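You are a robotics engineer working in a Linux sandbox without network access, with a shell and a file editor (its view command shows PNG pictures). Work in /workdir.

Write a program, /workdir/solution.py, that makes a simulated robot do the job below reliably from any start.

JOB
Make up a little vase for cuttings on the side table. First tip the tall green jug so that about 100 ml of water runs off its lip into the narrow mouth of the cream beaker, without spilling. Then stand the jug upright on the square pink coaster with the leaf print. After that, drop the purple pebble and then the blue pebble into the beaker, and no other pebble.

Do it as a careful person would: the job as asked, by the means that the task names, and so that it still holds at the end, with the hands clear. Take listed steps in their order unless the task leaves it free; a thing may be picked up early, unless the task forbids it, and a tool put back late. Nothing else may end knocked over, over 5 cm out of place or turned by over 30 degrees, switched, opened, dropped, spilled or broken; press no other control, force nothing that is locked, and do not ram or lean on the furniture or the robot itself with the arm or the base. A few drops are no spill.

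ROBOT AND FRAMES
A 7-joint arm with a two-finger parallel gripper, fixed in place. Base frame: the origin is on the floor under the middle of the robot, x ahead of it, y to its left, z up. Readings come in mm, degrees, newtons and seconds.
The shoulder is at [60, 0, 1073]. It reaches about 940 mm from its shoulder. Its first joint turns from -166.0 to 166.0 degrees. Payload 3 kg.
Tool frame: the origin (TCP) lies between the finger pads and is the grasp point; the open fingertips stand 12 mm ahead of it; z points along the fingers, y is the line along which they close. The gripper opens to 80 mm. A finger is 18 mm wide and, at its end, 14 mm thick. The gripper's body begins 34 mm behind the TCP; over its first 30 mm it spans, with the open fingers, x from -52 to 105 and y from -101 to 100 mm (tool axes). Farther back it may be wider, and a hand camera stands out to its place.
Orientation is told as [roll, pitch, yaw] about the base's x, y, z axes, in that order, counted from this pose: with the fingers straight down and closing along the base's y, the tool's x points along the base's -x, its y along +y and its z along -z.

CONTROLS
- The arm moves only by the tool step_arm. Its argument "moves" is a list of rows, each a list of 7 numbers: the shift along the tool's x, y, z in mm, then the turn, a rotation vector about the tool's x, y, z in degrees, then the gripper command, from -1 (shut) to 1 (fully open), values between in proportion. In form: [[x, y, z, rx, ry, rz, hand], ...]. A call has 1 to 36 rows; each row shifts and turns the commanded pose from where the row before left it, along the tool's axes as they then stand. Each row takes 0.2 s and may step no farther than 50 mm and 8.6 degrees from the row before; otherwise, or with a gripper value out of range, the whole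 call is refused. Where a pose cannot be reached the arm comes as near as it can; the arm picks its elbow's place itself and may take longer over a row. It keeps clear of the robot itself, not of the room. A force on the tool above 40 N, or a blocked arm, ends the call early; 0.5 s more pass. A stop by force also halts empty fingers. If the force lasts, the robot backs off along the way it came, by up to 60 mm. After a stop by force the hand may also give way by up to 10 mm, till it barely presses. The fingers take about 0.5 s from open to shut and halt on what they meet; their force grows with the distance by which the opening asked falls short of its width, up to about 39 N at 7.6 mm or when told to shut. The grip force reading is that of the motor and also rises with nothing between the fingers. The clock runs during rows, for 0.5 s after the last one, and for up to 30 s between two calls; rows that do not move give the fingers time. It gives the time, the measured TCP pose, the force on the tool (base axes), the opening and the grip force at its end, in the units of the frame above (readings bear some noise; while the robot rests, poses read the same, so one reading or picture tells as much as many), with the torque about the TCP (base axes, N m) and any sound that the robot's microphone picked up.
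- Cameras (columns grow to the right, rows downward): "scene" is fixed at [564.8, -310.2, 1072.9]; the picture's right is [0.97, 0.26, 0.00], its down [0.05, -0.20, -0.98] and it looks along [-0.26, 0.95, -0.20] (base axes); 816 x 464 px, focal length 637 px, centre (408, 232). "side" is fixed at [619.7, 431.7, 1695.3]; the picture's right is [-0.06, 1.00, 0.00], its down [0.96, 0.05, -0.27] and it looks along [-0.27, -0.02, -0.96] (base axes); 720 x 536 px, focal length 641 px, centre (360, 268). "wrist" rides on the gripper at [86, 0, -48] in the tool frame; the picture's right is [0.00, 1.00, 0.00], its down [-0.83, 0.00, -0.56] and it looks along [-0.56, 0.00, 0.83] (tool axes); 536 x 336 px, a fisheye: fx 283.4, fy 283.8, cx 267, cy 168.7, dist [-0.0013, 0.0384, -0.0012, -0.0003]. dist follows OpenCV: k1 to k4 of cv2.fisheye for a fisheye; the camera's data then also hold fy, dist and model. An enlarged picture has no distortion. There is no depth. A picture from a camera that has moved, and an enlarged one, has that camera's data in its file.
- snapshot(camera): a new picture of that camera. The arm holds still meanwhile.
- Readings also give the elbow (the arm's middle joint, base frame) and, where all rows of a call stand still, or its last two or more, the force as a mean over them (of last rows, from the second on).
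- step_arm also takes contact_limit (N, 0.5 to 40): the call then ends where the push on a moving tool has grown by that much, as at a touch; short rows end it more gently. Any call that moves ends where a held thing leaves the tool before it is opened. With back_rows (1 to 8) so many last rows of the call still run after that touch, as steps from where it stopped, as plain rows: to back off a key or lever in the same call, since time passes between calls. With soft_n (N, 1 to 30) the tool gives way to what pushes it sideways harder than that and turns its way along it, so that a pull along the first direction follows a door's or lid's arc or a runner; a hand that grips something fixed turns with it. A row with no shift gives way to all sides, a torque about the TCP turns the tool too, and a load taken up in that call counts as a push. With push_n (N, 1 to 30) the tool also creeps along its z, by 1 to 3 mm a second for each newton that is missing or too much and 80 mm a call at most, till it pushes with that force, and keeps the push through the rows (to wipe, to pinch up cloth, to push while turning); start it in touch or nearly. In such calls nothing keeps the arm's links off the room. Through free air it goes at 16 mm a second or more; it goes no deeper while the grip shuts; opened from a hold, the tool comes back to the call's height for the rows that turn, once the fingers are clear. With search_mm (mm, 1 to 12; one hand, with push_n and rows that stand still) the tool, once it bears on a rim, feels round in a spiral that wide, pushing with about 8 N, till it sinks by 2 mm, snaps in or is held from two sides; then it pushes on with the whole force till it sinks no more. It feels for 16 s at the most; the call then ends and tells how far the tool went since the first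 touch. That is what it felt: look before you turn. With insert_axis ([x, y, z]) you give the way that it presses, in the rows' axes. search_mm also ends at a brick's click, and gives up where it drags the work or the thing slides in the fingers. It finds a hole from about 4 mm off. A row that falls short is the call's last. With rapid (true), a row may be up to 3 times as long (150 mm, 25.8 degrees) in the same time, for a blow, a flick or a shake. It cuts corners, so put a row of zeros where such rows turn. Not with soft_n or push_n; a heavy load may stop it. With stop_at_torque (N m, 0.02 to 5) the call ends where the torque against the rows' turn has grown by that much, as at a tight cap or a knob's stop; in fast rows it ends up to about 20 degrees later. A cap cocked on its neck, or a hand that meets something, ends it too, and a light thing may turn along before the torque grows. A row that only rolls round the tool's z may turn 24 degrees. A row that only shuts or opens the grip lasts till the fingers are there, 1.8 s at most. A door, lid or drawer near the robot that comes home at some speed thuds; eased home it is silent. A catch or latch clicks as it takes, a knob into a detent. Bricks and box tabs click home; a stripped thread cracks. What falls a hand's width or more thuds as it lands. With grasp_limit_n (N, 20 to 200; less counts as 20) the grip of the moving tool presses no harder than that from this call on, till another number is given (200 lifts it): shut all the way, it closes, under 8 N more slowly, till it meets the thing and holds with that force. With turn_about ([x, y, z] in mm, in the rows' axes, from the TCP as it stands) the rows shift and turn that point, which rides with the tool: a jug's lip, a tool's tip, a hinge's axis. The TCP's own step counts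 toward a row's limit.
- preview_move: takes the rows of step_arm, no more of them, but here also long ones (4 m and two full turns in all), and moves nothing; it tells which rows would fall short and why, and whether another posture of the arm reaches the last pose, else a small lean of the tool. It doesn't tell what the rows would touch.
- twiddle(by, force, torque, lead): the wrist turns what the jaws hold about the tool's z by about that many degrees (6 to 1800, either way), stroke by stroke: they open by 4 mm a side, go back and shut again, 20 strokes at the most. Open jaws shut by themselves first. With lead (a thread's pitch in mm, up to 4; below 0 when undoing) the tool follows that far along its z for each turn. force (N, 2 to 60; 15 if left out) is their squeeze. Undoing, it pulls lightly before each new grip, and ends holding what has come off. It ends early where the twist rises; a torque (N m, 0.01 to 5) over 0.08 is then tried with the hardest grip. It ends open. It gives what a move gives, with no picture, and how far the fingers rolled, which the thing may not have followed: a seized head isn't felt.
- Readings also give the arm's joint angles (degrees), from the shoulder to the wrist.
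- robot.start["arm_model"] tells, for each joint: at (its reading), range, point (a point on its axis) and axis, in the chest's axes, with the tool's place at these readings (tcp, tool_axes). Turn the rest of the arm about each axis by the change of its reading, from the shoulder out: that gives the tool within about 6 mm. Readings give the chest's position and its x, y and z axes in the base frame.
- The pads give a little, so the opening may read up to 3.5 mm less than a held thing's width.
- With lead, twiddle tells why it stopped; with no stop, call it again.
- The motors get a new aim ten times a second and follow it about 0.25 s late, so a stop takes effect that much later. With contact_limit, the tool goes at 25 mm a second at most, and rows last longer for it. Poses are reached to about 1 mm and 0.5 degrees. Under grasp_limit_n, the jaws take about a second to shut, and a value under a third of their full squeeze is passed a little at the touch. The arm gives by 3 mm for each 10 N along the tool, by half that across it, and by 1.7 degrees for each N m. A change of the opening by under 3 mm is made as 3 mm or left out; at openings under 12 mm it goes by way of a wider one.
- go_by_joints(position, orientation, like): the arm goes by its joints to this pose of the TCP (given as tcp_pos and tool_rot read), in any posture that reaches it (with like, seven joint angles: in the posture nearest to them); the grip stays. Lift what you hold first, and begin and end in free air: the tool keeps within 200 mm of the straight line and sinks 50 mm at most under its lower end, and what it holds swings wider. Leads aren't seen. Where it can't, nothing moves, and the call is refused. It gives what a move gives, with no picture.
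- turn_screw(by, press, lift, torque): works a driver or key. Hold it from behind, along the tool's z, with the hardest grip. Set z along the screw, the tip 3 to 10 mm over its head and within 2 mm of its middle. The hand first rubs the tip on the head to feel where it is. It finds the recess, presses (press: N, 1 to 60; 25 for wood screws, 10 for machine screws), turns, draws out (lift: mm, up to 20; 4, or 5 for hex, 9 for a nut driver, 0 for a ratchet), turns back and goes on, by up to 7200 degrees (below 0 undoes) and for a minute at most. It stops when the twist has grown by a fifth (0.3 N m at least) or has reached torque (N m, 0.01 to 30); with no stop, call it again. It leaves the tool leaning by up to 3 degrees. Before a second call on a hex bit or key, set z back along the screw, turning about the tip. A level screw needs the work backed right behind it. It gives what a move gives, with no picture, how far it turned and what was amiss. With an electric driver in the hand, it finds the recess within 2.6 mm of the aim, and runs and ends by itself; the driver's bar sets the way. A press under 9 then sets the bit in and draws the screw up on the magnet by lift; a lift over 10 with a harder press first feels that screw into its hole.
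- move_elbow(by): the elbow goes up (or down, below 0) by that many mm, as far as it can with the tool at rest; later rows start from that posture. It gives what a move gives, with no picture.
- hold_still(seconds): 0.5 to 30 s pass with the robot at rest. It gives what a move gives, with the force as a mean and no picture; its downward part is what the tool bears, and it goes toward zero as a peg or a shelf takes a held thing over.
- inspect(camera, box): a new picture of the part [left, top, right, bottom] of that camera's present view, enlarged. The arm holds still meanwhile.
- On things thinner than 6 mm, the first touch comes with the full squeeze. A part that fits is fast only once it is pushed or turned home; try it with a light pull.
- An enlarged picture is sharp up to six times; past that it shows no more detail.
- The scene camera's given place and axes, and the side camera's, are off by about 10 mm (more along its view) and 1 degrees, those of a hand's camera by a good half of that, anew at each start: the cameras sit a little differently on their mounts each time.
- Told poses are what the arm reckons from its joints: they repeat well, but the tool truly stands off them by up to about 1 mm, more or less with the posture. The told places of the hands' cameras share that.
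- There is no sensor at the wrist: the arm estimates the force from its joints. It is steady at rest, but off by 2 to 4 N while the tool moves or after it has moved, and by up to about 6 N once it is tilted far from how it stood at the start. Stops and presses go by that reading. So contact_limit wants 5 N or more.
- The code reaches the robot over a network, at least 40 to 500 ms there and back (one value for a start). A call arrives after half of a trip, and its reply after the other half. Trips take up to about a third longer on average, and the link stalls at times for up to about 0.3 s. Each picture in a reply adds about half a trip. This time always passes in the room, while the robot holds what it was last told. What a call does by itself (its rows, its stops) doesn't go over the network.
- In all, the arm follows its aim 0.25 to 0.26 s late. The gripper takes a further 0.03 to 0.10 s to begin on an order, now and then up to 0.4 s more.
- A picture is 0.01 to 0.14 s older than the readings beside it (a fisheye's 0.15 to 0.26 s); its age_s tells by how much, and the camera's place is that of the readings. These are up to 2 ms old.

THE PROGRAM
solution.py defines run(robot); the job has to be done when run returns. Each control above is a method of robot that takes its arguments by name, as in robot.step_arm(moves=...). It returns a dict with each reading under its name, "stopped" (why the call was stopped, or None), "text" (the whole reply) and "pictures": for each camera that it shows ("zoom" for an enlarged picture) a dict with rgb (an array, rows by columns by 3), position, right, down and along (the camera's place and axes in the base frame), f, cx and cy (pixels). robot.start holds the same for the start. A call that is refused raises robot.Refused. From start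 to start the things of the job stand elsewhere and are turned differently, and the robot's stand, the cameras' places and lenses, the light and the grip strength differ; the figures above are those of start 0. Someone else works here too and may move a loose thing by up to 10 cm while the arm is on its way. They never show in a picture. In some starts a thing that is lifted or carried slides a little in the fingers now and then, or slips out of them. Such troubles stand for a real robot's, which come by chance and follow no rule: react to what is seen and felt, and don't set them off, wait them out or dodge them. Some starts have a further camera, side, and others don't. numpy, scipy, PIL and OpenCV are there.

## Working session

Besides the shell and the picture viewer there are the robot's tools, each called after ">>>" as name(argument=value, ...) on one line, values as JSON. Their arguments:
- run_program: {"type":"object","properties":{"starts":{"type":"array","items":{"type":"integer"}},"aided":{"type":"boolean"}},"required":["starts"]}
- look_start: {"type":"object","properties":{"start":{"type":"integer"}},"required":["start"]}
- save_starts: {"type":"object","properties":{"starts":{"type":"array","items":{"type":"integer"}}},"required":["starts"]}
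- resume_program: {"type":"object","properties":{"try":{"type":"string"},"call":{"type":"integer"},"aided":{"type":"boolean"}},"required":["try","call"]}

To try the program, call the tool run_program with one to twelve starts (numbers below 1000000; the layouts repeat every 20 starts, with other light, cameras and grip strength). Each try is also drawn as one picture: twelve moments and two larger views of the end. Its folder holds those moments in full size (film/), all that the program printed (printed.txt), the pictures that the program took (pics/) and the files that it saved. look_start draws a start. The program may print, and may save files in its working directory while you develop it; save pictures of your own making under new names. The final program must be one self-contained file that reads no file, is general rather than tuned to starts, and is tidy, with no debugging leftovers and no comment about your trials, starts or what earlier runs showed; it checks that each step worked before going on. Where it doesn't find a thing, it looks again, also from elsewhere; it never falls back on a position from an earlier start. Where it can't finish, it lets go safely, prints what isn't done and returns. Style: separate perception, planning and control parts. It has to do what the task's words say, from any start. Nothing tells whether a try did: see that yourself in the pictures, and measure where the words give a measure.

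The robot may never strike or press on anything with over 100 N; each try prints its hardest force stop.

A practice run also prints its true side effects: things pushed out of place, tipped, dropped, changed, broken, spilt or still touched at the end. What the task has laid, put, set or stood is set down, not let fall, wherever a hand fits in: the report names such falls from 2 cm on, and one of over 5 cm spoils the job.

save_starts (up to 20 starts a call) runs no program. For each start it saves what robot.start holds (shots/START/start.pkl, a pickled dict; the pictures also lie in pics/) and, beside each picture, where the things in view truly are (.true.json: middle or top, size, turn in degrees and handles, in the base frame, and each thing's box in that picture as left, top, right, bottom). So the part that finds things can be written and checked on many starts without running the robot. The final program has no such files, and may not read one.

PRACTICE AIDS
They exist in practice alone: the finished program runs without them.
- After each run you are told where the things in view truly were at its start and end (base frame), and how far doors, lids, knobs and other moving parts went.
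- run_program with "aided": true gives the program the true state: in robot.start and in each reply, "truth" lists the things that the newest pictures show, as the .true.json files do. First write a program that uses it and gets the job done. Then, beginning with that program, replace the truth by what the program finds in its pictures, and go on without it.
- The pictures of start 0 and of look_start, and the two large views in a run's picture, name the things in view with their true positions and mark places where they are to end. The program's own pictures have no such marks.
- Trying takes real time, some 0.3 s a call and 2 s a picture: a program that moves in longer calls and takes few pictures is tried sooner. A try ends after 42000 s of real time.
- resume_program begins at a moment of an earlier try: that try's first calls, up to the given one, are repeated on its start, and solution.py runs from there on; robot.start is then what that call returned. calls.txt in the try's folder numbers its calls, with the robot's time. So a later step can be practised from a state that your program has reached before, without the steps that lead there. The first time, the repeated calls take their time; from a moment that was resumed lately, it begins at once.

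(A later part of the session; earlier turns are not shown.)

```bash
cd /workdir; cat dev/parts/b_perception.py
```

```text
# ---------------------------------------------------------------------------------------------
# Perception
# ---------------------------------------------------------------------------------------------

MAP_STEP = 2.0
FLOOR_SHADE = 3.7  # how far the dark of the jug's floor reaches up its wall
WOOD_TINT = np.array([0.10, -0.11])  # redness and blueness of the table in white light


class View:
    """A picture and the camera that took it; `camera` is the told pose until it is corrected."""

    def __init__(self, picture, tool=None, cast=(0.0, 0.0)):
        self.rgb = picture["rgb"].astype(np.float32)
        axes = Rotation.from_matrix(np.column_stack([picture[key] for key in ("right", "down", "along")]))
        self.camera = self.told = pose(axes.as_matrix(), np.array(picture["position"], dtype=float))
        self.tool = tool
        self.focal = np.array([picture["f"], picture.get("fy", picture["f"])])
        self.centre = np.array([picture["cx"], picture["cy"]])
        self.fisheye = np.r_[picture["dist"][::-1], 1.0] if picture.get("model") == "fisheye" else None
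        red, green, blue = np.moveaxis(self.rgb, -1, 0)
        self.light = (red + green + blue) / 3
        self.redness = np.log((red + 8) / (green + 8)) - cast[0]
        self.blueness = np.log((blue + 8) / (green + 8)) - cast[1]

    def pixels(self, local):
        """Columns and rows of points in the camera's frame."""
        if self.fisheye is None:
            return self.centre + self.focal * local[..., :2] / np.maximum(local[..., 2:], 1e-3)
        off_axis = np.linalg.norm(local[..., :2], axis=-1, keepdims=True) + 1e-9
        angle = np.arctan2(off_axis, local[..., 2:])
        return self.centre + self.focal * local[..., :2] / off_axis * angle * np.polyval(self.fisheye, angle ** 2)

    def project(self, points):
        return self.pixels(apply(inverse(self.camera), points))

    def read(self, image, pixels):
        """The image's values at these pixels; NaN outside it."""
        return map_coordinates(image.astype(np.float32), [pixels[..., 1], pixels[..., 0]], order=1, cval=np.nan)

    def at(self, image, points):
        return self.read(image, self.project(points))

    def box(self, point, radius):
        """The part of the picture that shows a ball round a point."""
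        half = radius * self.focal[0] / np.linalg.norm(point - place(self.camera))
        corners = np.clip(self.project(point) + [[-half], [half]], 0, self.light.shape[::-1])
        return [int(v) for v in corners.ravel()]


def level_grid(middle, reach):
    """Points on a level square round `middle`: a picture read at them is a map seen from above."""
    steps = np.arange(-reach, reach + 1, MAP_STEP)
    return middle + steps[:, None, None] * LEFT + steps[None, :, None] * AHEAD


def ring(radius, z, count):
    """Points of a level circle, and the directions along it."""
    angles = np.arange(count) * 360.0 / count
    return heading(angles) * radius + UP * z, heading(angles + 90)


def along_path(corners, step):
    """Points along a line of straight pieces, clear of its corners, and the directions along it."""
    points, directions = [], []
    for start, end in zip(corners, corners[1:]):
        count = max(1, int(np.linalg.norm(end - start) / step))
        points.append(start + np.outer((np.arange(count) + 0.5) / count, end - start))
        directions.append(np.tile(unit(end - start), (count, 1)))
    return np.vstack(points), np.vstack(directions)


class Shape:
    """The looks of a thing, in its own frame.

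    `mask(view)` is an image that is high on the thing, `tone(view)` one in which its edge is measured.
    `top()` gives points and outward directions of the level outline, `height` above the table, by which
    it is searched for at the turns `yaws`. `outline(eye)` gives the points of its outline as seen from
    an eye, the directions along it and those outward across it.
    """
    yaws, reaches = [0.0], (5, 3, 2)

    def plausible(self, view, thing):
        return True


class JugShape(Shape):
    name, height = "green jug", JUG_HEIGHT
    handle = np.insert(JUG_HANDLE, 1, 0.0, axis=1)

    def mask(self, view):
        return np.clip((-0.02 - view.redness) / 0.06, 0, 1)

    def tone(self, view):
        return view.rgb[..., 1] - view.rgb[..., 0]

    def top(self):
        points, _ = ring(JUG_WALL[-1, 0], 0, 48)
        return points, unit(points)

    def covers(self, eye, points):
        """Whether the jug's body lies on the lines of sight through these points."""
        rays = unit(points - eye)
        on_ray = points[:, None] + rays[:, None] * np.r_[-250:-20:5, -20:20:0.5, 20:250:5][:, None]
        wall = np.interp(on_ray[..., 2], JUG_WALL[:, 1], JUG_WALL[:, 0], left=-1, right=-1)
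        return (np.hypot(on_ray[..., 0], on_ray[..., 1]) < wall).any(axis=1)

    def body_outline(self, eye):
        profile, slopes = along_path(np.insert(JUG_WALL, 1, 0.0, axis=1), 6)
        cosines = (profile[:, 0] + slopes[:, 0] / slopes[:, 2] * (eye[2] - profile[:, 2])) / (gap(eye, UP) + 1e-6)
        grazed = np.abs(cosines) < 0.98
        curves = [ring(radius, z, 72) for radius, z in JUG_WALL[[0, 1, 3]]]
        for side in (-1, 1):
            out = heading(bearing(eye) + side * np.degrees(np.arccos(cosines[grazed])))
            curves.append([out * part[grazed, :1] + UP * part[grazed, 2:] for part in (profile, slopes)])
        points, along = (np.tile(np.vstack(part), (2, 1)) for part in zip(*curves))
        along[len(points) // 2:] *= -1
        across = unit(np.cross(along, points - eye))
        keep = self.covers(eye, points - 1.5 * across) & ~self.covers(eye, points + 0.7 * across)
        return points[keep], along[keep], across[keep]

    def handle_outline(self, eye):
        tube, along = (np.tile(part, (2, 1)) for part in along_path(self.handle, 4))
        along[len(tube) // 2:] *= -1
        across = unit(np.cross(along, tube - eye))
        beside = unit(tube + (HANDLE_RADIUS + 2) * across - eye)
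        keep = np.linalg.norm(np.cross(beside[:, None], tube - eye), axis=-1).min(axis=1) > HANDLE_RADIUS + 1
        keep &= ~self.covers(eye, tube + (HANDLE_RADIUS + 4) * across) & ~self.covers(eye, tube)
        return (tube + HANDLE_RADIUS * across)[keep], along[keep], across[keep]

    def outline(self, eye):
        return tuple(np.vstack(parts) for parts in zip(self.body_outline(eye), self.handle_outline(eye)))

    def handle_seen(self, view, jug):
        """The jug, turned to where the picture shows its handle."""
        tube, mask = along_path(self.handle, 6)[0], cv2.blur(self.mask(view), (5, 5))

        def score(turned):
            hidden = self.covers(apply(inverse(turned), place(view.camera)), tube)
            return np.where(hidden, 0.3, np.nan_to_num(view.at(mask, apply(turned, tube)))).mean()

        return max((standing(place(jug), yaw) for yaw in range(0, 360, 3)), key=score)


class BeakerShape(Shape):
    """Known by the edge between its bright rim and its darker inside."""
    name, height, reaches = "cream beaker", BEAKER_HEIGHT, (4, 3, 2)

    def mask(self, view):
        return np.log(view.light + 8) * 2.5

    def tone(self, view):
        return 0.4 * view.light

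    def top(self):
        points, _ = ring(BEAKER_MOUTH, 0, 48)
        return points, -unit(points)

    def outline(self, eye):
        points, along = ring(BEAKER_MOUTH, BEAKER_HEIGHT, 60)
        return points, along, unit(np.cross(along, points - eye))

    def plausible(self, view, thing):
        rim = apply(thing, ring(BEAKER_MOUTH + 1.5, BEAKER_HEIGHT, 30)[0])
        return np.mean((np.abs(view.at(view.redness, rim) - 0.03) < 0.09) & (view.at(view.blueness, rim) < 0.02)) > 0.5


class CoasterShape(Shape):
    name, height, yaws = "pink coaster", COASTER_HEIGHT, np.arange(0.0, 90.0, 5.0)
    border = along_path(heading(np.arange(45.0, 406.0, 90.0)) * COASTER_SIDE / np.sqrt(2), 7)

    def mask(self, view):
        return np.clip(np.minimum(view.redness - 0.12, view.blueness - 0.02) / 0.06, 0, 1)

    def tone(self, view):
        return (view.rgb[..., 0] + view.rgb[..., 2]) / 2 - view.rgb[..., 1]

    def top(self):
        points, along = self.border
        return points, np.cross(along, UP)

    def outline(self, eye):
        points, along = self.border
        points = points + UP * self.height
        return points, along, -unit(np.cross(along, points - eye))


class PebbleShape(Shape):
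    """`hue` is the sign of the redness that comes with the pebble's blueness, or 0 for one without colour."""
    height, yaws, reaches = PEBBLE_SIZE[2] / 2, np.arange(0.0, 180.0, 15.0), (6, 4, 4)

    def __init__(self, colour, hue):
        self.name, self.hue = colour + " pebble", hue

    def vivid(self, view):
        return ((view.blueness > 0.16) & (view.redness < 0.9 * view.blueness) & (view.light > 60)).astype(np.float32)

    def mask(self, view):
        vivid = self.vivid(view)
        amount, red = (cv2.GaussianBlur(part.astype(np.float32), (0, 0), 7) for part in (vivid, vivid * view.redness))
        if self.hue == 0:
            return np.clip((view.blueness - view.redness + 0.17) / 0.08, 0, 1) * (amount < 0.01)
        return np.clip((view.blueness + 0.06) / 0.15, 0, 1) * (amount > 0.02) * (self.hue * (red - 0.01 * amount) > 0)

    def tone(self, view):
        return 150 * (view.blueness - 0.6 * view.redness * (self.hue <= 0))

    def top(self):
        points, _ = ring(1.0, 0, 32)
        return points * PEBBLE_SIZE / 2, unit(points / PEBBLE_SIZE)

    def outline(self, eye):
        half, middle = PEBBLE_SIZE / 2, UP * self.height
        axes = axes_from((eye - middle) / half, AHEAD)
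        points, along = (part @ axes.T * half for part in ring(1.0, 0, 32))
        return points + middle, unit(along), -unit(np.cross(along, points + middle - eye))

    def plausible(self, view, thing):
        """It has its colour, and there is wood round it."""
        coloured = np.nan_to_num(view.at(self.vivid(view), level_grid(place(thing) + UP * self.height, 10))).mean()
        around = apply(thing, ring(27, 0, 60)[0])
        tints = np.column_stack([view.at(view.redness, around), view.at(view.blueness, around)])
        light = view.at(view.light, around)
        wood = (np.abs(tints - WOOD_TINT) < 0.1).all(axis=1) & (np.abs(light - np.roll(light, 1)) < 0.06 * light)
        return wood.mean() > 0.4 and (self.hue == 0 or coloured > 0.15)


JUG, BEAKER, COASTER = JugShape(), BeakerShape(), CoasterShape()
PURPLE, BLUE, GREY = PebbleShape("purple", 1), PebbleShape("blue", -1), PebbleShape("grey", 0)


def search(view, shape, middle, reach):
    """The pose of a standing shape within `reach` of `middle` whose top fits best, and a score up to 1."""
    margin = 36
    grid = level_grid(middle + UP * shape.height, reach + margin * MAP_STEP)
    flat = cv2.GaussianBlur(view.at(shape.mask(view), grid), (5, 5), 0.9)
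    slopes = np.nan_to_num(np.array(np.gradient(flat))[::-1])
    slopes /= np.hypot(np.linalg.norm(slopes, axis=0), 0.08)
    size, best, best_score = len(grid) - 2 * margin, None, -1.0
    for yaw in shape.yaws:
        points, across = (part @ spin(UP * yaw).T for part in shape.top())
        score = np.zeros((size, size))
        for (column, row), (x, y) in zip(np.rint(points[:, :2] / MAP_STEP).astype(int) + margin, across[:, :2]):
            part = slopes[:, row:row + size, column:column + size]
            score -= (x * part[0] + y * part[1]) / len(points)
        if score.max() > best_score:
            row, column = np.unravel_index(score.argmax(), score.shape)
            best, best_score = standing(grid[row + margin, column + margin] - UP * shape.height, yaw), score.max()
    return best, best_score


def trace(view, shape, seen, reach):
    """Looks for edges within `reach` pixels of a shape's outline; `seen` is its pose in the camera's frame.

    Gives the outline's points that have an edge, for each the plane through the camera in which that
    edge lies (scaled so that distances from it come in pixels), and how many points were in view.
    """
    points, along, across = shape.outline(place(inverse(seen)))
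    rays, along, across = unit(apply(seen, points)), along @ seen[:3, :3].T, across @ seen[:3, :3].T
    steps = np.arange(-reach - 2, reach + 2.1, 0.5)
    pixels = view.pixels(rays[:, None] + across[:, None] * steps[:, None] / view.focal[0])
    tones, masks = (view.read(image, pixels) for image in (shape.tone(view), shape.mask(view)))
    in_view = np.isfinite(tones).all(axis=1)
    fall = -2 * gaussian_filter1d(np.nan_to_num(tones), 1.5, axis=1, order=1)
    fitting = np.clip(-20 * gaussian_filter1d(np.nan_to_num(masks), 2.5, axis=1, order=1), 0, 1)
    index = 3 + (np.clip(fall, 0, 12) * fitting * np.exp(-0.5 * (steps / (reach + 1)) ** 2))[:, 3:-3].argmax(axis=1)
    rows = np.arange(len(points))
    for _ in range(2):
        index = index - 1 + fall[rows[:, None], index[:, None] + [-1, 0, 1]].argmax(axis=1)
    before, peak, after = (fall[rows, index + step] for step in (-1, 0, 1))
    found = in_view & (peak > 2.0) & (peak >= np.maximum(before, after)) & (fitting[rows, index] > 0.3)
    offset = steps[index] + 0.25 * (after - before) / np.maximum(2 * peak - before - after, 1e-6)
    planes = unit(np.cross(along, rays + across * offset[:, None] / view.focal[0])) * view.focal[0]
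    return points[found], planes[found], int(in_view.sum())


def fit(pairs, model, spreads, reaches, first=None):
    """Fits outlines to edges. `pairs` are (view, shape); `model(x)` gives each shape's pose in its camera's frame.

    The unknowns x are expected within `spreads` of zero. The edges are looked for once for each of
    `reaches`, the first time at the poses `first` if they are given. Gives x and, for each pair, the
    share of its outline that lies on an edge.
    """
    x, spreads = np.zeros(len(spreads)), np.array(spreads, dtype=float)

    def misses(values):
        return [(unit(apply(seen, points)) * planes).sum(axis=1)
                for seen, (points, planes, _) in zip(model(values), traces)]

    for reach in reaches:
        traces = [trace(view, shape, seen, reach) for (view, shape), seen in zip(pairs, first or model(x))]
        first, miss = None, np.hstack(misses(x))
        slopes = np.column_stack([np.hstack(misses(x + step)) - miss for step in 0.01 * np.eye(len(x))]) / 0.01
        change = np.zeros(len(x))
        for scale in reach * np.array([4, 1, 0.5, 0.25, 0.25]):
            weighted = slopes.T / (1 + ((miss + slopes @ change) / scale) ** 2)
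            change = -np.linalg.solve(weighted @ slopes + np.diag(spreads ** -2), weighted @ miss + x / spreads ** 2)
        x = x + change
    return x, [(np.abs(miss) < reaches[-1] / 1.4).sum() / max(count, 25) for miss, (_, _, count) in zip(misses(x), traces)]


def moved(thing, x, y, z, turn):
    return standing(place(thing) + [x, y, z], yaw_of(thing) + turn)


def refine(view, shape, thing, rise=0.01, reaches=None):
    """The pose of a standing thing near `thing` that fits the picture, and the share of its outline seen there."""
    x, (share,) = fit([(view, shape)], lambda x: [inverse(view.camera) @ moved(thing, *x)], [10, 10, rise, 5],
                      reaches or shape.reaches)
    return moved(thing, *x), share


def locate(view, shape, near, reach, rises=(0.0,)):
    """A standing thing's pose within `reach` of the point `near`, or None; `rises` are heights to try."""
    thing, score = max((search(view, shape, near + UP * rise, reach) for rise in rises), key=lambda found: found[1])
    if score < 0.35:
        return None
    if shape is JUG:
        thing = JUG.handle_seen(view, thing)
    thing, share = refine(view, shape, thing, rise=20.0 if len(rises) > 1 else 0.01)
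    return thing if share > 0.6 and shape.plausible(view, thing) else None


def spot_jug(view):
    """Roughly where the jug stands, by the size of the largest smooth green patch in a view from the side."""
    smooth = cv2.GaussianBlur(view.light, (0, 0), 1.0)
    grain = cv2.blur(np.abs(cv2.Laplacian(smooth, cv2.CV_32F)) / (smooth + 20), (7, 7))
    grey = (np.abs(view.redness) < 0.2) & (np.abs(view.redness + view.blueness) < 0.1) & (np.abs(view.light - 165) < 70)
    redness, blueness = (cv2.blur(tint - np.median(tint[grey]), (3, 3)) for tint in (view.redness, view.blueness))
    green = (redness < -0.08) & (blueness < -0.02) & (blueness > -0.3)
    count, labels, stats, _ = cv2.connectedComponentsWithStats(
        cv2.erode((green & (grain < 0.012)).astype(np.uint8), np.ones((11, 11))))
    if count < 2 or stats[1:, cv2.CC_STAT_AREA].max() < 400:
        return None
    seed = (labels == 1 + stats[1:, cv2.CC_STAT_AREA].argmax()).astype(np.uint8)
    rows, columns = np.nonzero(cv2.dilate(seed, np.ones((25, 25))) & green)
    ray = np.r_[(np.array([columns.mean(), rows.mean()]) - view.centre) / view.focal, 1.0]
    depth = view.focal[0] * np.sqrt(JUG_SIDE_AREA * np.linalg.norm(ray) / len(rows))
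    return apply(view.camera, ray * depth) - UP * 0.47 * JUG_HEIGHT


def colour_cast(view, middle):
    """How much redder and bluer than in white light the table looks round a point on it."""
    grid = level_grid(middle, 140)
    tints = np.stack([view.at(view.redness, grid), view.at(view.blueness, grid)], axis=-1).reshape(-1, 2) - WOOD_TINT
    wood = (np.abs(tints) < 0.12).all(axis=1)
    return np.median(tints[wood], axis=0) if wood.mean() > 0.1 else np.zeros(2)


class Mount:
    """How the hand's camera truly sits, compared with what the robot tells.

    `shift` and `turn` are in the tool's axes; `offset` lies between the told places of camera and tool.
    """

    def __init__(self, shift=np.zeros(3), turn=np.zeros(3), offset=np.zeros(3)):
        self.shift, self.turn, self.offset = shift, turn, offset

    def camera(self, view):
        axes = view.tool[:3, :3]
        return pose(spin(axes @ self.turn) @ view.told[:3, :3], place(view.told) - self.offset + axes @ self.shift)


def calibrate(sightings):
    """Fits the camera's mount, the table's height and the things' poses to sightings (view, shape, pose, key).

    Sightings with the same key show a thing at the same place. Gives the mount, the poses by key, and
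    the share of each sighting's outline that agrees.
    """
    views = {sighting[0] for sighting in sightings}
    offset = np.linalg.lstsq(np.vstack([np.hstack([np.eye(3), view.tool[:3, :3]]) for view in views] + [0.3 * np.eye(6)[:3]]),
                             np.hstack([place(view.told) - place(view.tool) for view in views] + [np.zeros(3)]),
                             rcond=None)[0][:3]
    guesses = {key: thing for _, _, thing, key in reversed(sightings)}
    table = np.median([place(thing)[2] for _, _, thing, _ in sightings])

    def unpack(x):
        things = {key: moved(thing, dx, dy, table + x[6] - place(thing)[2], turn)
                  for (key, thing), (dx, dy, turn) in zip(guesses.items(), x[7:].reshape(-1, 3))}
        return Mount(x[:3], x[3:6], offset), things

    def model(x):
        mount, things = unpack(x)
        return [inverse(mount.camera(view)) @ things[key] for view, _, _, key in sightings]

    first = [inverse(view.camera) @ moved(thing, 0, 0, 0, 90 * round((yaw_of(guesses[key]) - yaw_of(thing)) / 90))
             for view, _, thing, key in sightings]
    x, shares = fit([sighting[:2] for sighting in sightings], model, [8] * 3 + [1] * 3 + [30] + [20, 20, 5] * len(guesses),
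                    (3, 4, 2, 2), first)
    return (*unpack(x), shares)


def held_jug(view, held):
    """The jug's pose in the tool's frame, near the pose `held`, and the share of its outline seen there.

    The jug turns about the pinch and slides between the pads, but cannot move across them.
    """
    def slipped(x):
        return pose(spin(x[:3]), x[3:]) @ held

    tool = inverse(view.camera) @ view.tool
    x, (share,) = fit([(view, JUG)], lambda x: [tool @ slipped(x)], [2, 2, 2, 4, 0.15, 4], (24, 14, 8, 4, 2, 2, 2))
    return slipped(x), share


def wall_edge(view, vessel, inside, image, levels):
    """The height among `levels` at which an image falls most on a vessel's inner wall, and by how much.

    `inside` is the wall's profile. The edge is measured on the far side, where the eye sees it best.
    """
    eye = apply(inverse(vessel), place(view.camera))
    around = heading(bearing(-eye) + np.arange(-40.0, 40.0, 0.5))
    wall = around[:, None] * np.interp(levels, inside[:, 1], inside[:, 0])[:, None] + UP * levels[:, None]
    tones = view.at(image, apply(vessel, wall))
    for radius, z in inside[-2:]:
        crossing = wall + (eye - wall) * (z - wall[..., 2:]) / (eye[2] - wall[..., 2:])
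        tones[(np.hypot(crossing[..., 0], crossing[..., 1]) > radius - 1) & (wall[..., 2] < z)] = np.nan
    step = levels[1] - levels[0]
    strips = tones.reshape(-1, 10, len(levels)).mean(axis=1)
    fall = np.nan_to_num(-gaussian_filter1d(strips, 0.6 / step, axis=1, order=1, mode="nearest") * 1.5 / step)
    overall = gaussian_filter1d(fall.mean(axis=0), 0.6 / step)
    close = fall * (np.abs(levels - levels[overall.argmax()]) < 3)
    clear = close.max(axis=1) >= 0.5 * np.median(close.max(axis=1))
    return trim_mean(levels[close.argmax(axis=1)][clear], 0.2), close.max(axis=1).mean()


def jug_fill(view, jug):
    """The water in the standing jug in ml, from the strip of wet wall above its dark floor, or None."""
    floor, contrast = wall_edge(view, jug, JUG_INSIDE, -np.log(view.light), np.arange(-12.0, 20.0, 0.1))
    surface, wetness = wall_edge(view, jug, JUG_INSIDE, view.blueness, np.arange(floor + 6, floor + 50, 0.1))
    jug_fill.dbg = floor, contrast, surface, wetness
    level = JUG_INSIDE[0, 1] + surface - floor + FLOOR_SHADE
    return volume(JUG_INSIDE, level) if min(contrast, 4 * wetness) > 0.03 else None


def beaker_fill(view, beaker):
    """The water in the beaker in ml, from an enlarged view into it, or None."""
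    beaker, share = refine(view, BEAKER, beaker, reaches=(14, 8, 5))
    if share < 0.5:
        return None
    surface, wetness = wall_edge(view, beaker, BEAKER_INSIDE, view.blueness - view.redness, np.arange(10.0, 78.0, 0.1))
    beaker_fill.dbg = surface, wetness
    return volume(BEAKER_INSIDE, surface) if wetness > 0.04 else 0.0
```

```bash
cd /workdir; cat dev/parts/c_planning.py
```

```text
# ---------------------------------------------------------------------------------------------
# Planning
# ---------------------------------------------------------------------------------------------

CAMERA_ON_TOOL = pose(axes_from(np.array([-0.562, 0.0, 0.827]), LEFT), np.array([86.0, 0.0, -48.0]))
HANDLE_OPENING, MOUTH_OPENING, PEBBLE_OPENING = 34.0, 40.0, 50.0
ROW_SECONDS, MAX_TILT = 0.2, 100.0
EASY_YAW, MAX_TWIST = 225.0, 145.0  # of a hand that points down, counted from the outward bearing

# Balls (x, y, z, radius) that enclose the palm, its block, the camera and the wrist.
HAND_BALLS = np.array([[0, y, z, 25] for y in np.linspace(-78, 78, 7) for z in (-57, -85)]
                      + [[-36, 0, -64, 20], [-36, 0, -88, 20], [88, 0, -58, 26], [55, 0, -80, 20]]
                      + [[0, 0, z, 50] for z in (-135, -175, -215)], dtype=float)
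STAND_LOW, STAND_HIGH = np.array([-200.0, -135.0, 0.0]), np.array([175.0, 235.0, 745.0])


def handle_grip():
    """The tool in the jug's frame: it pinches the handle's top arm from above and below.

    The arm crosses the pads diagonally, for the longest bearing, and close to the handle's
    corner, so that the lower arm leans on a finger once the jug is tipped.
    """
    outward = spin(-LEFT * HANDLE_SLOPE) @ AHEAD
    axes = axes_from(-LEFT - outward, outward - LEFT)
    return backed(pose(axes, HANDLE_GRIP), 0.5)


def tipped(point, at, toward, tilt):
    """The jug tipped toward a bearing, with its own `point` at the place `at`."""
    return pose(spin(UP * (toward + 180)) @ spin(-LEFT * tilt), at, point)


def camera_pose(eye, target, top_toward):
    """The tool's pose whose camera looks from `eye` at `target`, its picture's top toward a bearing."""
    return pose(axes_from(target - eye, heading(top_toward - 90)), eye) @ inverse(CAMERA_ON_TOOL)


def hand_down(at, camera_toward):
    return pose(axes_from(-UP, heading(camera_toward)), at)


def lift_off(jug):
    """Jug poses that tip it on its toe before lifting, so that the table bears it while it hangs worst."""
    toward = yaw_of(jug) + 180
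    toe = apply(jug, TOE)
    return [tipped(TOE, toe - heading(toward) * back + UP * up, toward, tilt)
            for back, up, tilt in ((20, 2.5, 14), (30, 6, 26), (30, 130, 30))]


def set_down(spot, handle):
    """Jug poses from the carrying height until it stands on `spot`."""
    toe = apply(standing(spot, handle), TOE)
    return [tipped(TOE, toe + UP * up, handle + 180, tilt)
            for up, tilt in ((140, 26), (105, 16), (25, 6), (6, 2), (-1, 0))]


def pouring(beaker, toward, tilt, roll=0.0):
    """The jug with its lip over the near side of the beaker's mouth, as low as its foot allows.

    With a `roll` about its axis, its weight draws the handle deeper between the fingers.
    """
    above = 4 + 4 * max(0.0, 81 - tilt)
    lip = place(beaker) + UP * (BEAKER_HEIGHT + above) - heading(toward) * 20
    return tipped(LIP, lip, toward, tilt) @ standing(np.zeros(3), roll)


def peeking(spot, toward, ahead, aside, tilt):
    """The jug held so that the hand's camera sees `spot` past its left side."""
    return tipped(LIP, spot + heading(toward) * ahead + heading(toward - 90) * aside + UP * 200, toward, tilt)


def jug_posts(jug):
    """Upright cylinders (foot, radius, height) that enclose the standing jug."""
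    return [(apply(jug, np.array([out, 0.0, up])), radius, height) for out, up, radius, height in
            ((0, 0, 65, 100), (0, 100, 56, 130), (78, 60, 14, 145), (103, 125, 15, 75))]


def beaker_post(beaker):
    return place(beaker), BEAKER_RADIUS, BEAKER_HEIGHT


def pebble_post(pebble):
    return place(pebble), 16.0, PEBBLE_SIZE[2]


def best_of(choices, rate, ceiling):
    """Of (cost, choice) pairs the choice whose rating, up to `ceiling`, most exceeds its cost; and that rating."""
    best, best_rating, best_score = None, -np.inf, -np.inf
    for cost, choice in sorted(choices, key=lambda pair: pair[0]):
        if ceiling - cost <= best_score:
            break
        rating = min(ceiling, rate(choice))
        if rating - cost > best_score:
            best, best_rating, best_score = choice, rating, rating - cost
    return best, best_rating


class Flow:
    """The water in the jug: a pool that runs over the neck as over a weir."""
    HEADS = np.linspace(0.0, 30.0, 16)
    RATE, POWER, DEAD_HEAD = 0.9, 2.0, 0.0
    # The course of a portion, a row each: 0 is the tilt at which it begins and 1 its peak.
    COURSE = np.array([0.04, 0.14, 0.28, 0.44, 0.6, 0.75, 0.87, 0.96, *[1.0] * 8, 0.8, 0.5, 0.24, 0.03, -0.12, -0.22, -0.28, -0.3])

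    def __init__(self, ml):
        self.ml = ml

    @staticmethod
    def pool(tilt, heads):
        """The ml in the tipped jug when the water stands that high over the weir."""
        sin, cos = np.sin(np.radians(tilt)), np.cos(np.radians(tilt))
        weir = (JUG_INSIDE[2:] @ [-sin, cos]).max()
        z = np.arange(JUG_INSIDE[0, 1] + 0.5, JUG_INSIDE[2 if tilt > 80 else 3, 1])
        radius = np.interp(z, JUG_INSIDE[:, 1], JUG_INSIDE[:, 0])
        wet = np.clip((weir + np.asarray(heads)[..., None] - z * cos) / sin / radius, -1, 1)
        return (radius ** 2 * (np.arccos(-wet) + wet * np.sqrt(1 - wet ** 2))).sum(axis=-1) / 1000

    def onset(self):
        """The tilt at which the water reaches the weir."""
        return brentq(lambda tilt: self.pool(tilt, 0.0) - max(self.ml, 5.0), 30, 110)

    def tilts(self, first, peak):
        """The tilts of one portion, a row each."""
        return first + (peak - first) * self.COURSE

    def poured(self, ml, tilts):
        """How much of `ml` runs out while the jug goes through these tilts."""
        left = ml
        for tilt in np.interp(np.arange(0, len(tilts), 0.25), np.arange(len(tilts)), tilts):
            head = np.interp(left, self.pool(tilt, self.HEADS), self.HEADS)
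            left -= min(left, self.RATE * max(0.0, head - self.DEAD_HEAD) ** self.POWER * ROW_SECONDS / 4)
        return ml - left

    def portion(self, first, wanted):
        """The tilts, from `first` on, that pour the wanted ml."""
        def excess(peak):
            return self.poured(self.ml, self.tilts(first, peak)) - wanted

        return self.tilts(first, brentq(excess, first, MAX_TILT, xtol=0.01) if excess(MAX_TILT) > 0 else MAX_TILT)

    def learn(self, tilts, came):
        """Reckons the water that is left from the ml that came out in a portion."""
        came = max(came, 3.0)
        self.ml = brentq(lambda ml: self.poured(ml, tilts) - came, 0, 2000, xtol=0.1) - came


class Kinematics:
    """The arm's joints, from the model that the robot gives."""

    def __init__(self, start):
        model = start["arm_model"]
        chest = pose(np.array(start["chest axes"], dtype=float).T, np.array(start["chest position"], dtype=float))
        self.zero = np.array(model["at"], dtype=float)
        self.low, self.high = np.array(model["range"], dtype=float).T
        self.points = apply(chest, np.array(model["point"], dtype=float))
        self.axes = unit(np.array(model["axis"], dtype=float)) @ chest[:3, :3].T
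        tool_axes = Rotation.from_matrix(np.array(model["tool_axes"]).T).as_matrix()
        self.tool = chest @ pose(tool_axes, np.array(model["tcp"], dtype=float))

    def forward(self, joints):
        """The tool's pose, and a point and the axis of each joint."""
        chain, points, axes = np.eye(4), [], []
        for turn, point, axis in zip(spin(self.axes * (joints - self.zero)[:, None]), self.points, self.axes):
            points.append(apply(chain, point))
            axes.append(chain[:3, :3] @ axis)
            chain = chain @ pose(turn, point, point)
        return chain @ self.tool, np.array(points), np.array(axes)

    def solve(self, target, joints, rounds=24):
        """Joint angles near `joints` for a pose, and their room to the limits (below 0: out of reach)."""
        middle, half = (self.high + self.low) / 2, (self.high - self.low) / 2
        for left in range(rounds, 0, -1):
            tool, points, axes = self.forward(joints)
            miss = np.r_[(place(target) - place(tool)) / 300,
                         np.radians(spin_vector(target[:3, :3] @ tool[:3, :3].T))]
            jacobian = np.vstack([np.cross(axes, place(tool) - points).T / 300, axes.T])
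            pseudo = jacobian.T @ np.linalg.inv(jacobian @ jacobian.T + 1e-3 * np.eye(6))
            centring = -0.3 * ((joints - middle) / half) ** 5 * (left > 5)
            step = pseudo @ miss + (np.eye(7) - pseudo @ jacobian) @ centring
            step *= 0.35 / max(0.35, np.abs(step).max())
            joints = np.clip(joints + np.degrees(step), self.low, self.high)
        error = 300 * np.linalg.norm(miss)
        return joints, -error if error > 1.5 else float(np.minimum(joints - self.low, self.high - joints).min())


class Planner:
    """Chooses among poses by the room that they leave to the joints' limits and to the things."""

    def __init__(self, start):
        self.arm = Kinematics(start)
        self.shoulder = self.arm.points[1]
        self.limit = np.inf

    def bound(self, point, margin):
        """Whatever lies more than `margin` farther out than this point counts as a wall."""
        self.limit = gap(point, self.shoulder) + margin

    def outward(self, point):
        return bearing(point - self.shoulder)

    def within_reach(self, point, reach):
        """The point, drawn toward the shoulder if it lies farther out than `reach`."""
        return point - heading(self.outward(point)) * max(0.0, gap(point, self.shoulder) - reach)

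    def clear_of_wall(self, jug):
        """The carried jug's pose, drawn back until its lip stays within bounds."""
        lip = apply(jug, LIP)
        return shifted(jug, self.within_reach(lip, self.limit) - lip)

    def twist(self, tool):
        """How far a hand that points down is turned from the middle of its last joint's range."""
        return wrap(yaw_of(tool) - self.outward(place(tool)) - EASY_YAW)

    def route(self, start, end):
        """Poses from one pose of the hand, pointing down, to another, the way round that the wrist allows."""
        first, last = self.twist(start), self.twist(end)
        if abs(last - first) < 100:
            return [end]
        middle = (place(start) + place(end)) / 2
        return [hand_down(middle, self.outward(middle) + EASY_YAW + (first + last) / 2), end]

    def posture(self, tool, sideways):
        """Joint angles and their room for a pose, with the hand either sideways, as at the handle, or pointing down."""
        outward = self.outward(place(tool))
        if sideways:
            guess = [outward - 40, 45, 20, 125, 90, 95, -100]
        else:
            guess = [outward, 20, 0, 105, 0, 55, -45 - self.twist(tool)]
        return self.arm.solve(tool, np.array(guess, dtype=float))

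    def room(self, tool, table, posts, opening=None, jug=None, sideways=False):
        """A score for a pose: up to 40 with room all round, below 0 if it touches or is out of reach.

        `posts` are upright cylinders (foot, radius, height); `jug` is the pose of a carried jug.
        """
        joints, margin = self.posture(tool, sideways or jug is not None)
        if margin < 0:
            return margin - 100
        _, points, _ = self.arm.forward(joints)
        centres = [apply(tool, HAND_BALLS[:, :3]), np.linspace(points[5], points[3], 4)]
        radii = [HAND_BALLS[:, 3], np.full(4, 60.0)]
        above_table = (np.vstack(centres)[:, 2] - np.hstack(radii)).min() - table
        if opening is not None:
            fingers = np.array([[0, side * (opening / 2 + out), z] for side in (-1, 1) for out, z in ((8, 2), (13, -20))])
            centres.append(apply(tool, fingers))
            radii.append([10, 14, 10, 14])
        if jug is not None:
            centres.append(apply(jug, np.array([UP * 30, LIP])))
            radii.append([JUG_RADIUS + 5, 0])
        centres, radii = np.vstack(centres), np.hstack(radii)
        distances = [np.linalg.norm(centres - np.clip(centres, STAND_LOW, STAND_HIGH), axis=1),
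                     self.limit - np.linalg.norm((centres - self.shoulder)[:, :2], axis=1)]
        for foot, radius, height in posts:
            x, y, z = (centres - foot).T
            distances.append(np.hypot(np.maximum(0, np.hypot(x, y) - radius), z - np.clip(z, 0, height)))
        return min(40.0, 2.5 * margin, 2 * above_table, (np.array(distances) - radii).min())

    def viewpoint(self, spot, height, twist, slant=0.0, backs=(0, 60, -60, 120, 180)):
        """A pose for looking down at a spot on the table, with the hand twisted about as asked.

        The eye stands `slant` toward its picture's top, and by one of `backs` toward the robot.
        """
        outward = self.outward(spot)

        def looking(turn, back):
            top = outward + EASY_YAW + turn
            return camera_pose(spot + UP * height + heading(top) * slant - heading(outward) * back, spot, top)

        tool, room = best_of([(0.1 * abs(turn - twist) + 0.15 * abs(back - backs[0]), looking(turn, back))
                              for turn in {float(np.clip(twist, -125, 125)), *range(-120, 121, 40)} for back in backs],
                             lambda tool: 2 * self.room(tool, spot[2], []), 50)
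        if room < 0:
            raise Trouble("the camera cannot be brought over the spot")
        return tool

    def peek_bearing(self, spot, held, ahead, aside, tilt):
        """The bearing toward which the jug is best held for a look past it at a spot."""
        def room(toward):
            jug = peeking(spot, toward, ahead, aside, tilt)
            return self.room(jug @ inverse(held), spot[2], [], jug=jug)

        return best_of([(0.2 * abs(turn - 5), self.outward(spot) + turn) for turn in range(-15, 50, 10)], room, 30)[0]

    def handle_room(self, jug, posts):
        grip = jug @ handle_grip()
        return min(self.room(tool, place(jug)[2], posts, sideways=True) for tool in (grip, backed(grip, 35)))

    def best_handle(self, spot, posts, offsets, liked, keep_off=()):
        """The handle's bearing at which a jug on `spot` is best held, and its score.

        The handle is kept away from the points `keep_off`, where the hand has to get later.
        """
        def score(offset):
            jug = standing(spot, self.outward(spot) + offset)
            crowding = sum(max(0, 170 - gap(apply(jug, HANDLE_GRIP), point)) for point in keep_off)
            return self.handle_room(jug, posts) - 0.15 * abs(offset - liked) - 0.2 * crowding

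        offset = max(offsets, key=score)
        return self.outward(spot) + offset, self.handle_room(standing(spot, self.outward(spot) + offset), posts)

    def jug_turn(self, jug, beaker, posts):
        """By how much to turn the jug where it stands before its handle can be taken."""
        offset = (yaw_of(jug) - self.outward(place(jug))) % 360
        if 160 <= offset <= 245 and self.handle_room(jug, posts) > 15:
            return 0.0
        handle, score = self.best_handle(place(jug), posts, range(170, 250, 15), 205)
        if score < 0:
            raise Trouble("there is no room to take the jug's handle")
        turn = wrap(handle - yaw_of(jug))
        to_beaker = (bearing(place(beaker) - place(jug)) - yaw_of(jug)) * np.sign(turn) % 360
        if gap(place(jug), place(beaker)) < 135 and to_beaker < abs(turn) and abs(turn) > 70:
            turn -= 360 * np.sign(turn)
        return turn if abs(turn) > 5 else 0.0

    def pour_bearing(self, beaker, held):
        """The bearing toward which the jug is best tipped over the beaker."""
        def room(toward):
            jugs = pouring(beaker, toward, 76), pouring(beaker, toward, 97), peeking(place(beaker), toward, 45, 115, 74)
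            return min(self.room(jug @ inverse(held), place(beaker)[2], [], jug=jug) for jug in jugs)

        outward = self.outward(place(beaker))
        toward, rating = best_of([(0.15 * abs(turn - 15), outward + turn) for turn in range(-5, 60, 10)], room, 40)
        if rating < -5:
            raise Trouble("the jug cannot be tipped over the beaker")
        return toward

    def pebble_grip(self, pebble, posts):
        """The tool's pose at a pebble: across its width if there is room, else turned or leaning."""
        table, easy = place(pebble)[2], self.outward(place(pebble)) + EASY_YAW

        def gripping(turn, lean):
            axes = hand_down(UP, yaw_of(pebble) + turn)[:3, :3] @ spin(LEFT * lean)
            lowest = 12 * np.cos(np.radians(lean)) + 9 * abs(np.sin(np.radians(lean)))
            return pose(axes, place(pebble) + UP * (lowest + 2.5) - 5 * axes[:, 2] * [1, 1, 0])

        def rate(tool):
            room = min(self.room(backed(tool, back), table - 50, posts, PEBBLE_OPENING) for back in (0, 50, 100))
            return min(room, 2 * room - 12)

        tool, rating = best_of([(12 * abs(np.sin(np.radians(turn))) + 3 * abs(np.sin(np.radians(2 * turn))) + 0.3 * abs(lean)
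                                 + 0.02 * abs(wrap(yaw_of(pebble) + turn - easy)), gripping(turn, lean))
                                for turn in range(0, 360, 15) for lean in (0, 16, -16, 32, -32)
                                if abs(wrap(yaw_of(pebble) + turn - easy)) < MAX_TWIST], rate, 22)
        if rating < -30:
            raise Trouble("there is no room to take the pebble")
        return tool

    def pebble_drop(self, beaker, tool, posts):
        """The tool's pose with the fingertips just over the beaker's mouth, turned as little as need be."""
        spot = place(beaker) + UP * (BEAKER_HEIGHT + 17)
        return best_of([(0.1 * abs(twist - self.twist(tool)), hand_down(spot, self.outward(spot) + EASY_YAW + twist))
                        for twist in (self.twist(tool), *np.linspace(-MAX_TWIST, MAX_TWIST, 11))],
                       lambda drop: self.room(drop, place(beaker)[2], posts), 30)[0]

    def crossing(self, start, end, table, posts):
        """Poses from one pose of the hand, pointing down, to another, at the lowest height that is free."""
        for height in (140, 220, 290):
            first, last = (shifted(tool, UP * max(0.0, table + height - place(tool)[2])) for tool in (start, end))
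            poses = [first, *self.route(first, last)]
            between = [pose(a[:3, :3] @ spin(spin_vector(a[:3, :3].T @ b[:3, :3]) * part), place(a) + (place(b) - place(a)) * part)
                       for a, b in zip(poses, poses[1:]) for part in (0.2, 0.4, 0.6, 0.8, 1.0)]
            if all(self.room(tool, table, posts, PEBBLE_OPENING) > 12 for tool in between):
                break
        return [*poses, end]
```

```bash
cd /workdir; cat dev/parts/d_control.py; cat dev/parts/z_dev.py; cat dev/weak.py; cat dev/res.py; cat dev/load.py; cat dev/build.sh; cat dev/ed.py
```

```text
# ---------------------------------------------------------------------------------------------
# Control
# ---------------------------------------------------------------------------------------------

MAX_ROWS, FULL_OPENING = 36, 80.0


class Arm:
    """Moves the tool through poses and keeps the latest readings."""

    def __init__(self, robot):
        self.robot = robot
        self.readings = robot.start
        self.command = 1.0

    @property
    def tool(self):
        axes = Rotation.from_euler("xyz", self.readings["tool_rot"], degrees=True).as_matrix() @ TOOL_DOWN
        return pose(axes, np.array(self.readings["tcp_pos"], dtype=float))

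    @property
    def opening(self):
        return self.readings["opening"]

    def call(self, control, **arguments):
        try:
            return getattr(self.robot, control)(**arguments)
        except self.robot.Refused as refusal:
            raise Trouble(f"the robot refused a call: {refusal}") from refusal

    def drive(self, control, **arguments):
        self.readings = self.call(control, **arguments)
        if self.readings["stopped"]:
            raise Trouble(self.readings["stopped"])

    def row(self, start, end):
        step = inverse(start) @ end
        return [float(v) for v in (*place(step), *spin_vector(step[:3, :3]), self.command)]

    def leg(self, start, end, speed, turn_rate, pivot, ramp):
        """The poses, one to a row, that carry the tool's point `pivot` in a straight line.

        With a `ramp`, it gathers and loses speed over that many rows and fits into one call.
        """
        turn = spin_vector(start[:3, :3].T @ end[:3, :3])
        first, last = apply(start, pivot), apply(end, pivot)
        length = np.linalg.norm(last - first)
        swing = np.radians(np.linalg.norm(turn)) * np.linalg.norm(pivot)
        count = max(1, int(np.ceil(max(length / speed, np.linalg.norm(turn) / turn_rate,
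                                       (length + swing) / 240) / ROW_SECONDS - 1e-6)))
        rows = np.arange(min(count + ramp, MAX_ROWS) if ramp else count)
        paces = 0.5 + np.minimum(np.minimum(rows, rows[::-1]), ramp)
        return [pose(start[:3, :3] @ spin(turn * part), first + (last - first) * part, pivot)
                for part in np.cumsum(paces) / paces.sum()]

    def follow(self, poses, **options):
        """Runs through poses, one to a row."""
        poses = [self.tool, *poses]
        rows = [self.row(start, end) for start, end in zip(poses, poses[1:])]
        for first in range(0, len(rows), MAX_ROWS):
            self.drive("step_arm", moves=rows[first:first + MAX_ROWS], **options)

    def move(self, *targets, speed=200.0, turn_rate=40.0, pivot=np.zeros(3), ramp=0, exact=False, **options):
        """Goes through the targets and checks that it arrived; with `exact` it trims what is left."""
        poses = [self.tool]
        for target in targets:
            poses += self.leg(poses[-1], target, speed, turn_rate, pivot, ramp)
        self.follow(poses[1:], **options)
        if self.miss(targets[-1]) > (1.2 if exact else 5.0):
            self.follow(self.leg(self.tool, targets[-1], speed / 2, turn_rate / 2, pivot, ramp), **options)
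        if self.miss(targets[-1]) > 10.0:
            raise FellShort("the arm fell short of its aim")

    def miss(self, target):
        step = inverse(self.tool) @ target
        return max(np.linalg.norm(place(step)), 2 * np.linalg.norm(spin_vector(step[:3, :3])))

    def swing(self, target, joints):
        """Goes by the joints, for large turns of the hand in free air."""
        angles = Rotation.from_matrix(target[:3, :3] @ TOOL_DOWN.T).as_euler("xyz", degrees=True)
        self.drive("go_by_joints", position=place(target).tolist(), orientation=angles.tolist(), like=joints.tolist())

    def set_opening(self, opening):
        """Sets the opening that the fingers take during the next move."""
        self.command = 2 * opening / FULL_OPENING - 1

    def grip(self, opening, rows=4, **options):
        self.set_opening(opening)
        self.follow([self.tool] * rows, **options)

    def rest(self, seconds):
        self.drive("hold_still", seconds=seconds)


class Eyes:
    """Takes pictures, and corrects those of the hand's camera by what is known of its mount and colours."""

    def __init__(self, arm):
        self.arm = arm
        self.mount, self.cast = Mount(), np.zeros(2)

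    def corrected(self, picture):
        view = View(picture, self.arm.tool, self.cast)
        view.camera = self.mount.camera(view)
        return view

    def look(self):
        self.arm.rest(0.5)
        return self.corrected(self.arm.call("snapshot", camera="wrist")["pictures"]["wrist"])

    def zoom(self, view, point, radius):
        return self.corrected(self.arm.call("inspect", camera="wrist", box=view.box(point, radius))["pictures"]["zoom"])

    def scene(self):
        return View(self.arm.call("snapshot", camera="scene")["pictures"]["scene"])




# ---- DEV HOOKS (not in the final program)
import pickle, sys, time, traceback
LOG=[]; NOTES=[]
def _who():
    f=sys._getframe(2); names=[]
    while f is not None:
        if f.f_code.co_name not in ('call','look','zoom','scene','look_down','<lambda>','run','_run','w','<genexpr>','<listcomp>') and 'solution' in f.f_code.co_filename+str(f.f_globals.get('__name__')) or f.f_globals is globals() and f.f_code.co_name not in ('call','look','zoom','scene','look_down','<lambda>','run','_run','w'): names.append(f.f_code.co_name)
        f=f.f_back
    return '/'.join(names[::-1])
_call=Arm.call
def _logged(self,control,**a):
    r=_call(self,control,**a)
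    if control in ('snapshot','inspect'):
        LOG.append(dict(tag=_who()+('/zoom' if control=='inspect' else ''),pic=list(r['pictures'].values())[0],cam=a['camera'],truth=r.get('truth'),tool=self.tool,t=self.readings['time_s'],
                        opening=self.opening,force=self.readings['gripper_force'],q=self.readings['joint angles'],held=JOB.held,mount=vars(JOB.eyes.mount),cast=JOB.eyes.cast,things={k.name:v.copy() for k,v in JOB.things.items()}))
    elif r['stopped']: print('STOP',_who(),r['time_s'],r['stopped'][:90])
    return r
Arm.call=_logged
_tinit=Trouble.__init__
def _t(self,*a): _tinit(self,*a); print('trouble@',_who(),round(JOB.arm.readings['time_s']),str(a[0])[:70])
Trouble.__init__=_t
_jinit=Job.__init__
def _j(self,robot):
    global JOB; JOB=self; _jinit(self,robot)
Job.__init__=_j
def note(**k): NOTES.append(dict(k,t=JOB.arm.readings['time_s'],n=len(LOG)))
def wrapm(cls,name,after):
    f=getattr(cls,name)
    def w(self,*a,**k):
        r=f(self,*a,**k); after(self,r,*a); return r
    setattr(cls,name,w)
wrapm(Job,'gauge_jug',lambda s,r:(note(kind='fill',ml=r,dbg=jug_fill.dbg),print('fill',round(r),np.round(jug_fill.dbg,2),'z',round(s.table,1),[k.name[:2] for k in s.things])))
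wrapm(Job,'gauge_beaker',lambda s,r:(note(kind='level',ml=r[0],dbg=beaker_fill.dbg),print('lvl',round(r[0]),'%.1f %.2f'%beaker_fill.dbg,end='; ')))
wrapm(Job,'pour_portion',lambda s,r,w,t:r is not None and (note(kind='portion',tilts=r,wanted=w,ml=s.flow.ml),print('pour',round(s.flow.ml),round(w),round(r[0],1),round(r.max(),1),end='; ')))
_rg=Job.regrip
def _regrip(s): print('REGRIP',np.round(place(inverse(s.held))-s.pinch,1),end='; '); _rg(s)
Job.regrip=_regrip
wrapm(Job,'stand_jug',lambda s,r:print('stand',np.round(s.stand_dbg,2)))
_run=run
def run(robot):
    try: _run(robot)
    except Exception: print(traceback.format_exc()[-900:])
    finally: pickle.dump((LOG,NOTES),open('dev.pkl','wb')); print('t',JOB.arm.readings['time_s'],'F',max(e['force'] for e in LOG))
# dev: weak grip on the jug; some slots dump the beaker instead of the pebbles
import os
def slot(name):
    for k in range(99):
        try: os.mkdir('/workdir/tmp/%s%d'%(name,k)); return k
        except FileExistsError: pass
WEAK=True
_grip=Arm.grip
def _g(self,opening,rows=4,**o):
    if opening==0 and JOB.sideways and WEAK: return _grip(self,0,9,grasp_limit_n=20)
    if opening==0: o['grasp_limit_n']=200
    return _grip(self,opening,rows,**o)
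Arm.grip=_g
def dump(job):
    arm=job.arm; b=place(job.things[BEAKER]); out=job.planner.outward(b); P=job.planner
    v=job.look_down(b,300); job.eyes.zoom(v,b+UP*50,60)
    arm.set_opening(30); best=None
    at=np.r_[P.within_reach(b,540)[:2],job.table+400]
    for yaw in out+np.arange(120,331,30):
        t=hand_down(b+UP*74+heading(yaw+90)*34.3,yaw)
        if P.room(t,job.table,jug_posts(job.things[JUG]),30)<5: continue
        for sg in (1,-1):
            q=P.posture(t,False)[0]; ps=[pose(t[:3,:3]@spin(AHEAD*sg*a),at) for a in range(0,121,10)]; m=99
            for p in ps: q,r=P.arm.solve(p,q); m=min(m,r)
            if best is None or m>best[0]: best=(m,t,ps)
    m,t,ps=best
    job.travel(shifted(t,UP*40)); arm.move(t,speed=50); arm.grip(0,6); arm.move(shifted(t,UP*290),ps[0],speed=120)
    with suppress(Trouble): arm.move(*ps[1:])
    arm.rest(2.0); print('DUMPED',round(m),arm.opening,[t.get('tilt') for t in arm.robot.snapshot(camera='wrist')['truth'] if 'beaker' in t['name']])
    job.table=None; raise Trouble('dev end')
_dp=Job.drop_pebble
def _drop(s,shape):
    if shape is PURPLE and slot('slot')%4==0: dump(s)
    _dp(s,shape)
Job.drop_pebble=_drop
_run2=run
def run(robot):
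    if robot.start['time_s']<1: return _run2(robot)
    exec(open('/workdir/dev/res.py').read(),dict(globals(),robot=robot))
class J: pass
JOB=J(); Arm.call=_call; Trouble.__init__=_tinit
VAR=eval(open('/workdir/dev/resvar.txt').read()); k=slot('rslot'); dx,dy,dz,op=VAR[k]
arm=Arm(robot); arm.command=-1.0
t=shifted(arm.tool,np.array([dx,dy,0.])); arm.move(t,speed=30)
try: arm.move(shifted(t,UP*dz),speed=20,contact_limit=6)
except Trouble as e: print('touch')
p=place(arm.tool)-[413,498,690]
def seen(r): return ' '.join('%d,%d,%d/%d'%(*(np.array(t['centre'])-[413,498,690]),t.get('tilt') or 0) for t in r['truth'] if ('pebble' in t['name'] or 'beaker' in t['name']) and t['centre'][1]<540)
_grip(arm,arm.opening+op,1); o=arm.opening; out=[]
for i in range(4):
    s=seen(robot.snapshot(camera='wrist')); robot.snapshot(camera='scene')
    if not out or s!=out[-1]: out.append(s)
_grip(arm,20,2); arm.move(shifted(arm.tool,UP*90)); arm.rest(0.5); s=seen(robot.snapshot(camera='wrist'))
print(VAR[k],np.round(p,1),o,' > '.join(out+[s]))
import sys; sys.path.insert(0,'/workdir/dev')
from data import *
from mont import mont
for _p in ('a_base','b_perception','c_planning','d_control'): exec(compile(open(f'/workdir/dev/parts/{_p}.py').read(),_p,'exec'))
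from PIL import Image
def V(e):
    v=View(e['pic'],e['tool'],e['cast']); v.camera=Mount(**e['mount']).camera(v); return v
def sheet(ims,n,name='m',size=None):
    if size: ims=[cv2.resize(i,size,interpolation=cv2.INTER_AREA) for i in ims]
    ims=list(ims)+[np.zeros_like(ims[0])]*(-len(ims)%n)
    Image.fromarray(np.vstack([np.hstack(ims[i:i+n]) for i in range(0,len(ims),n)]).astype(np.uint8)).save(f'/workdir/tmp/{name}.png')
def dots(im,pts,c=(255,0,0),r=1):
    for p in pts.reshape(-1,2):
        if np.isfinite(p).all() and np.abs(p).max()<1e4: cv2.circle(im,tuple(int(round(x)) for x in p),r,c,-1)
#!/bin/bash
# build.sh [extra dev files...]  (no args: final program)
cd /workdir/dev/parts; cat a_base.py b_perception.py c_planning.py d_control.py e_job.py > /workdir/solution.py
for f in "$@"; do cat "/workdir/dev/$f" >> /workdir/solution.py; done
python3 -m py_compile /workdir/solution.py && wc -l /workdir/solution.py
def sub(f,a,b,n=1):
    p='/workdir/dev/parts/'+f; s=open(p).read(); assert s.count(a)>=1,(f,a)
    if n==1: assert s.count(a)==1,(f,a,s.count(a))
    open(p,'w').write(s.replace(a,b))
```

```bash
cd /workdir; ls; ls tries 2>/dev/null | tail -20; for d in $(ls -d tries/03[3-9]* tries/04* 2>/dev/null); do echo $d $(cat $d/printed.txt | head -3); done; cat dev/data.py | head -40
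```

```text
__pycache__
dev
pics
runs
shots
solution.py
start0
tmp
import pickle,glob,json,numpy as np
def logs(pat='02[23]_start*'):
    out={}
    for d in sorted(sum([glob.glob('/workdir/runs/'+p) for p in pat.split(',')],[]),key=lambda d:int(d.split('start')[1])):
        try: out[int(d.split('start')[1])]={e['tag']:e for e in pickle.load(open(d+'/log.pkl','rb'))}
        except FileNotFoundError: pass
    return out
def shot(s): return pickle.load(open(f'/workdir/shots/{s}/start.pkl','rb'))
def shot_truth(s,cam='scene'):
    t=json.load(open(glob.glob(f'/workdir/shots/{s}/pics/*{cam}.true.json')[0])); return t if isinstance(t,list) else t.get('things',t)
def T(truth,name): return [t for t in truth if name in t['name']]
def hd(a): return np.array([np.cos(np.radians(a)),np.sin(np.radians(a)),0.])
def tjug(truth):
    t=T(truth,'jug')[0]; c=np.array(t['centre'],float)-26.5*hd(t['yaw']+90.); c[2]=t['foot_top_z'][0]; return c,t['yaw']+90.
def tthing(t): return np.array([*t['centre'][:2],t['foot_top_z'][0]],float),t['yaw']
np.set_printoptions(precision=1,suppress=True,linewidth=200)
def dev(pat):
    out={}
    for d in sorted(sum([glob.glob('/workdir/runs/'+p) for p in pat.split(',')],[]),key=lambda d:int(d.split('start')[1])):
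        try: out[int(d.split('start')[1])]=pickle.load(open(d+'/dev.pkl','rb'))
        except FileNotFoundError: pass
    return out
```

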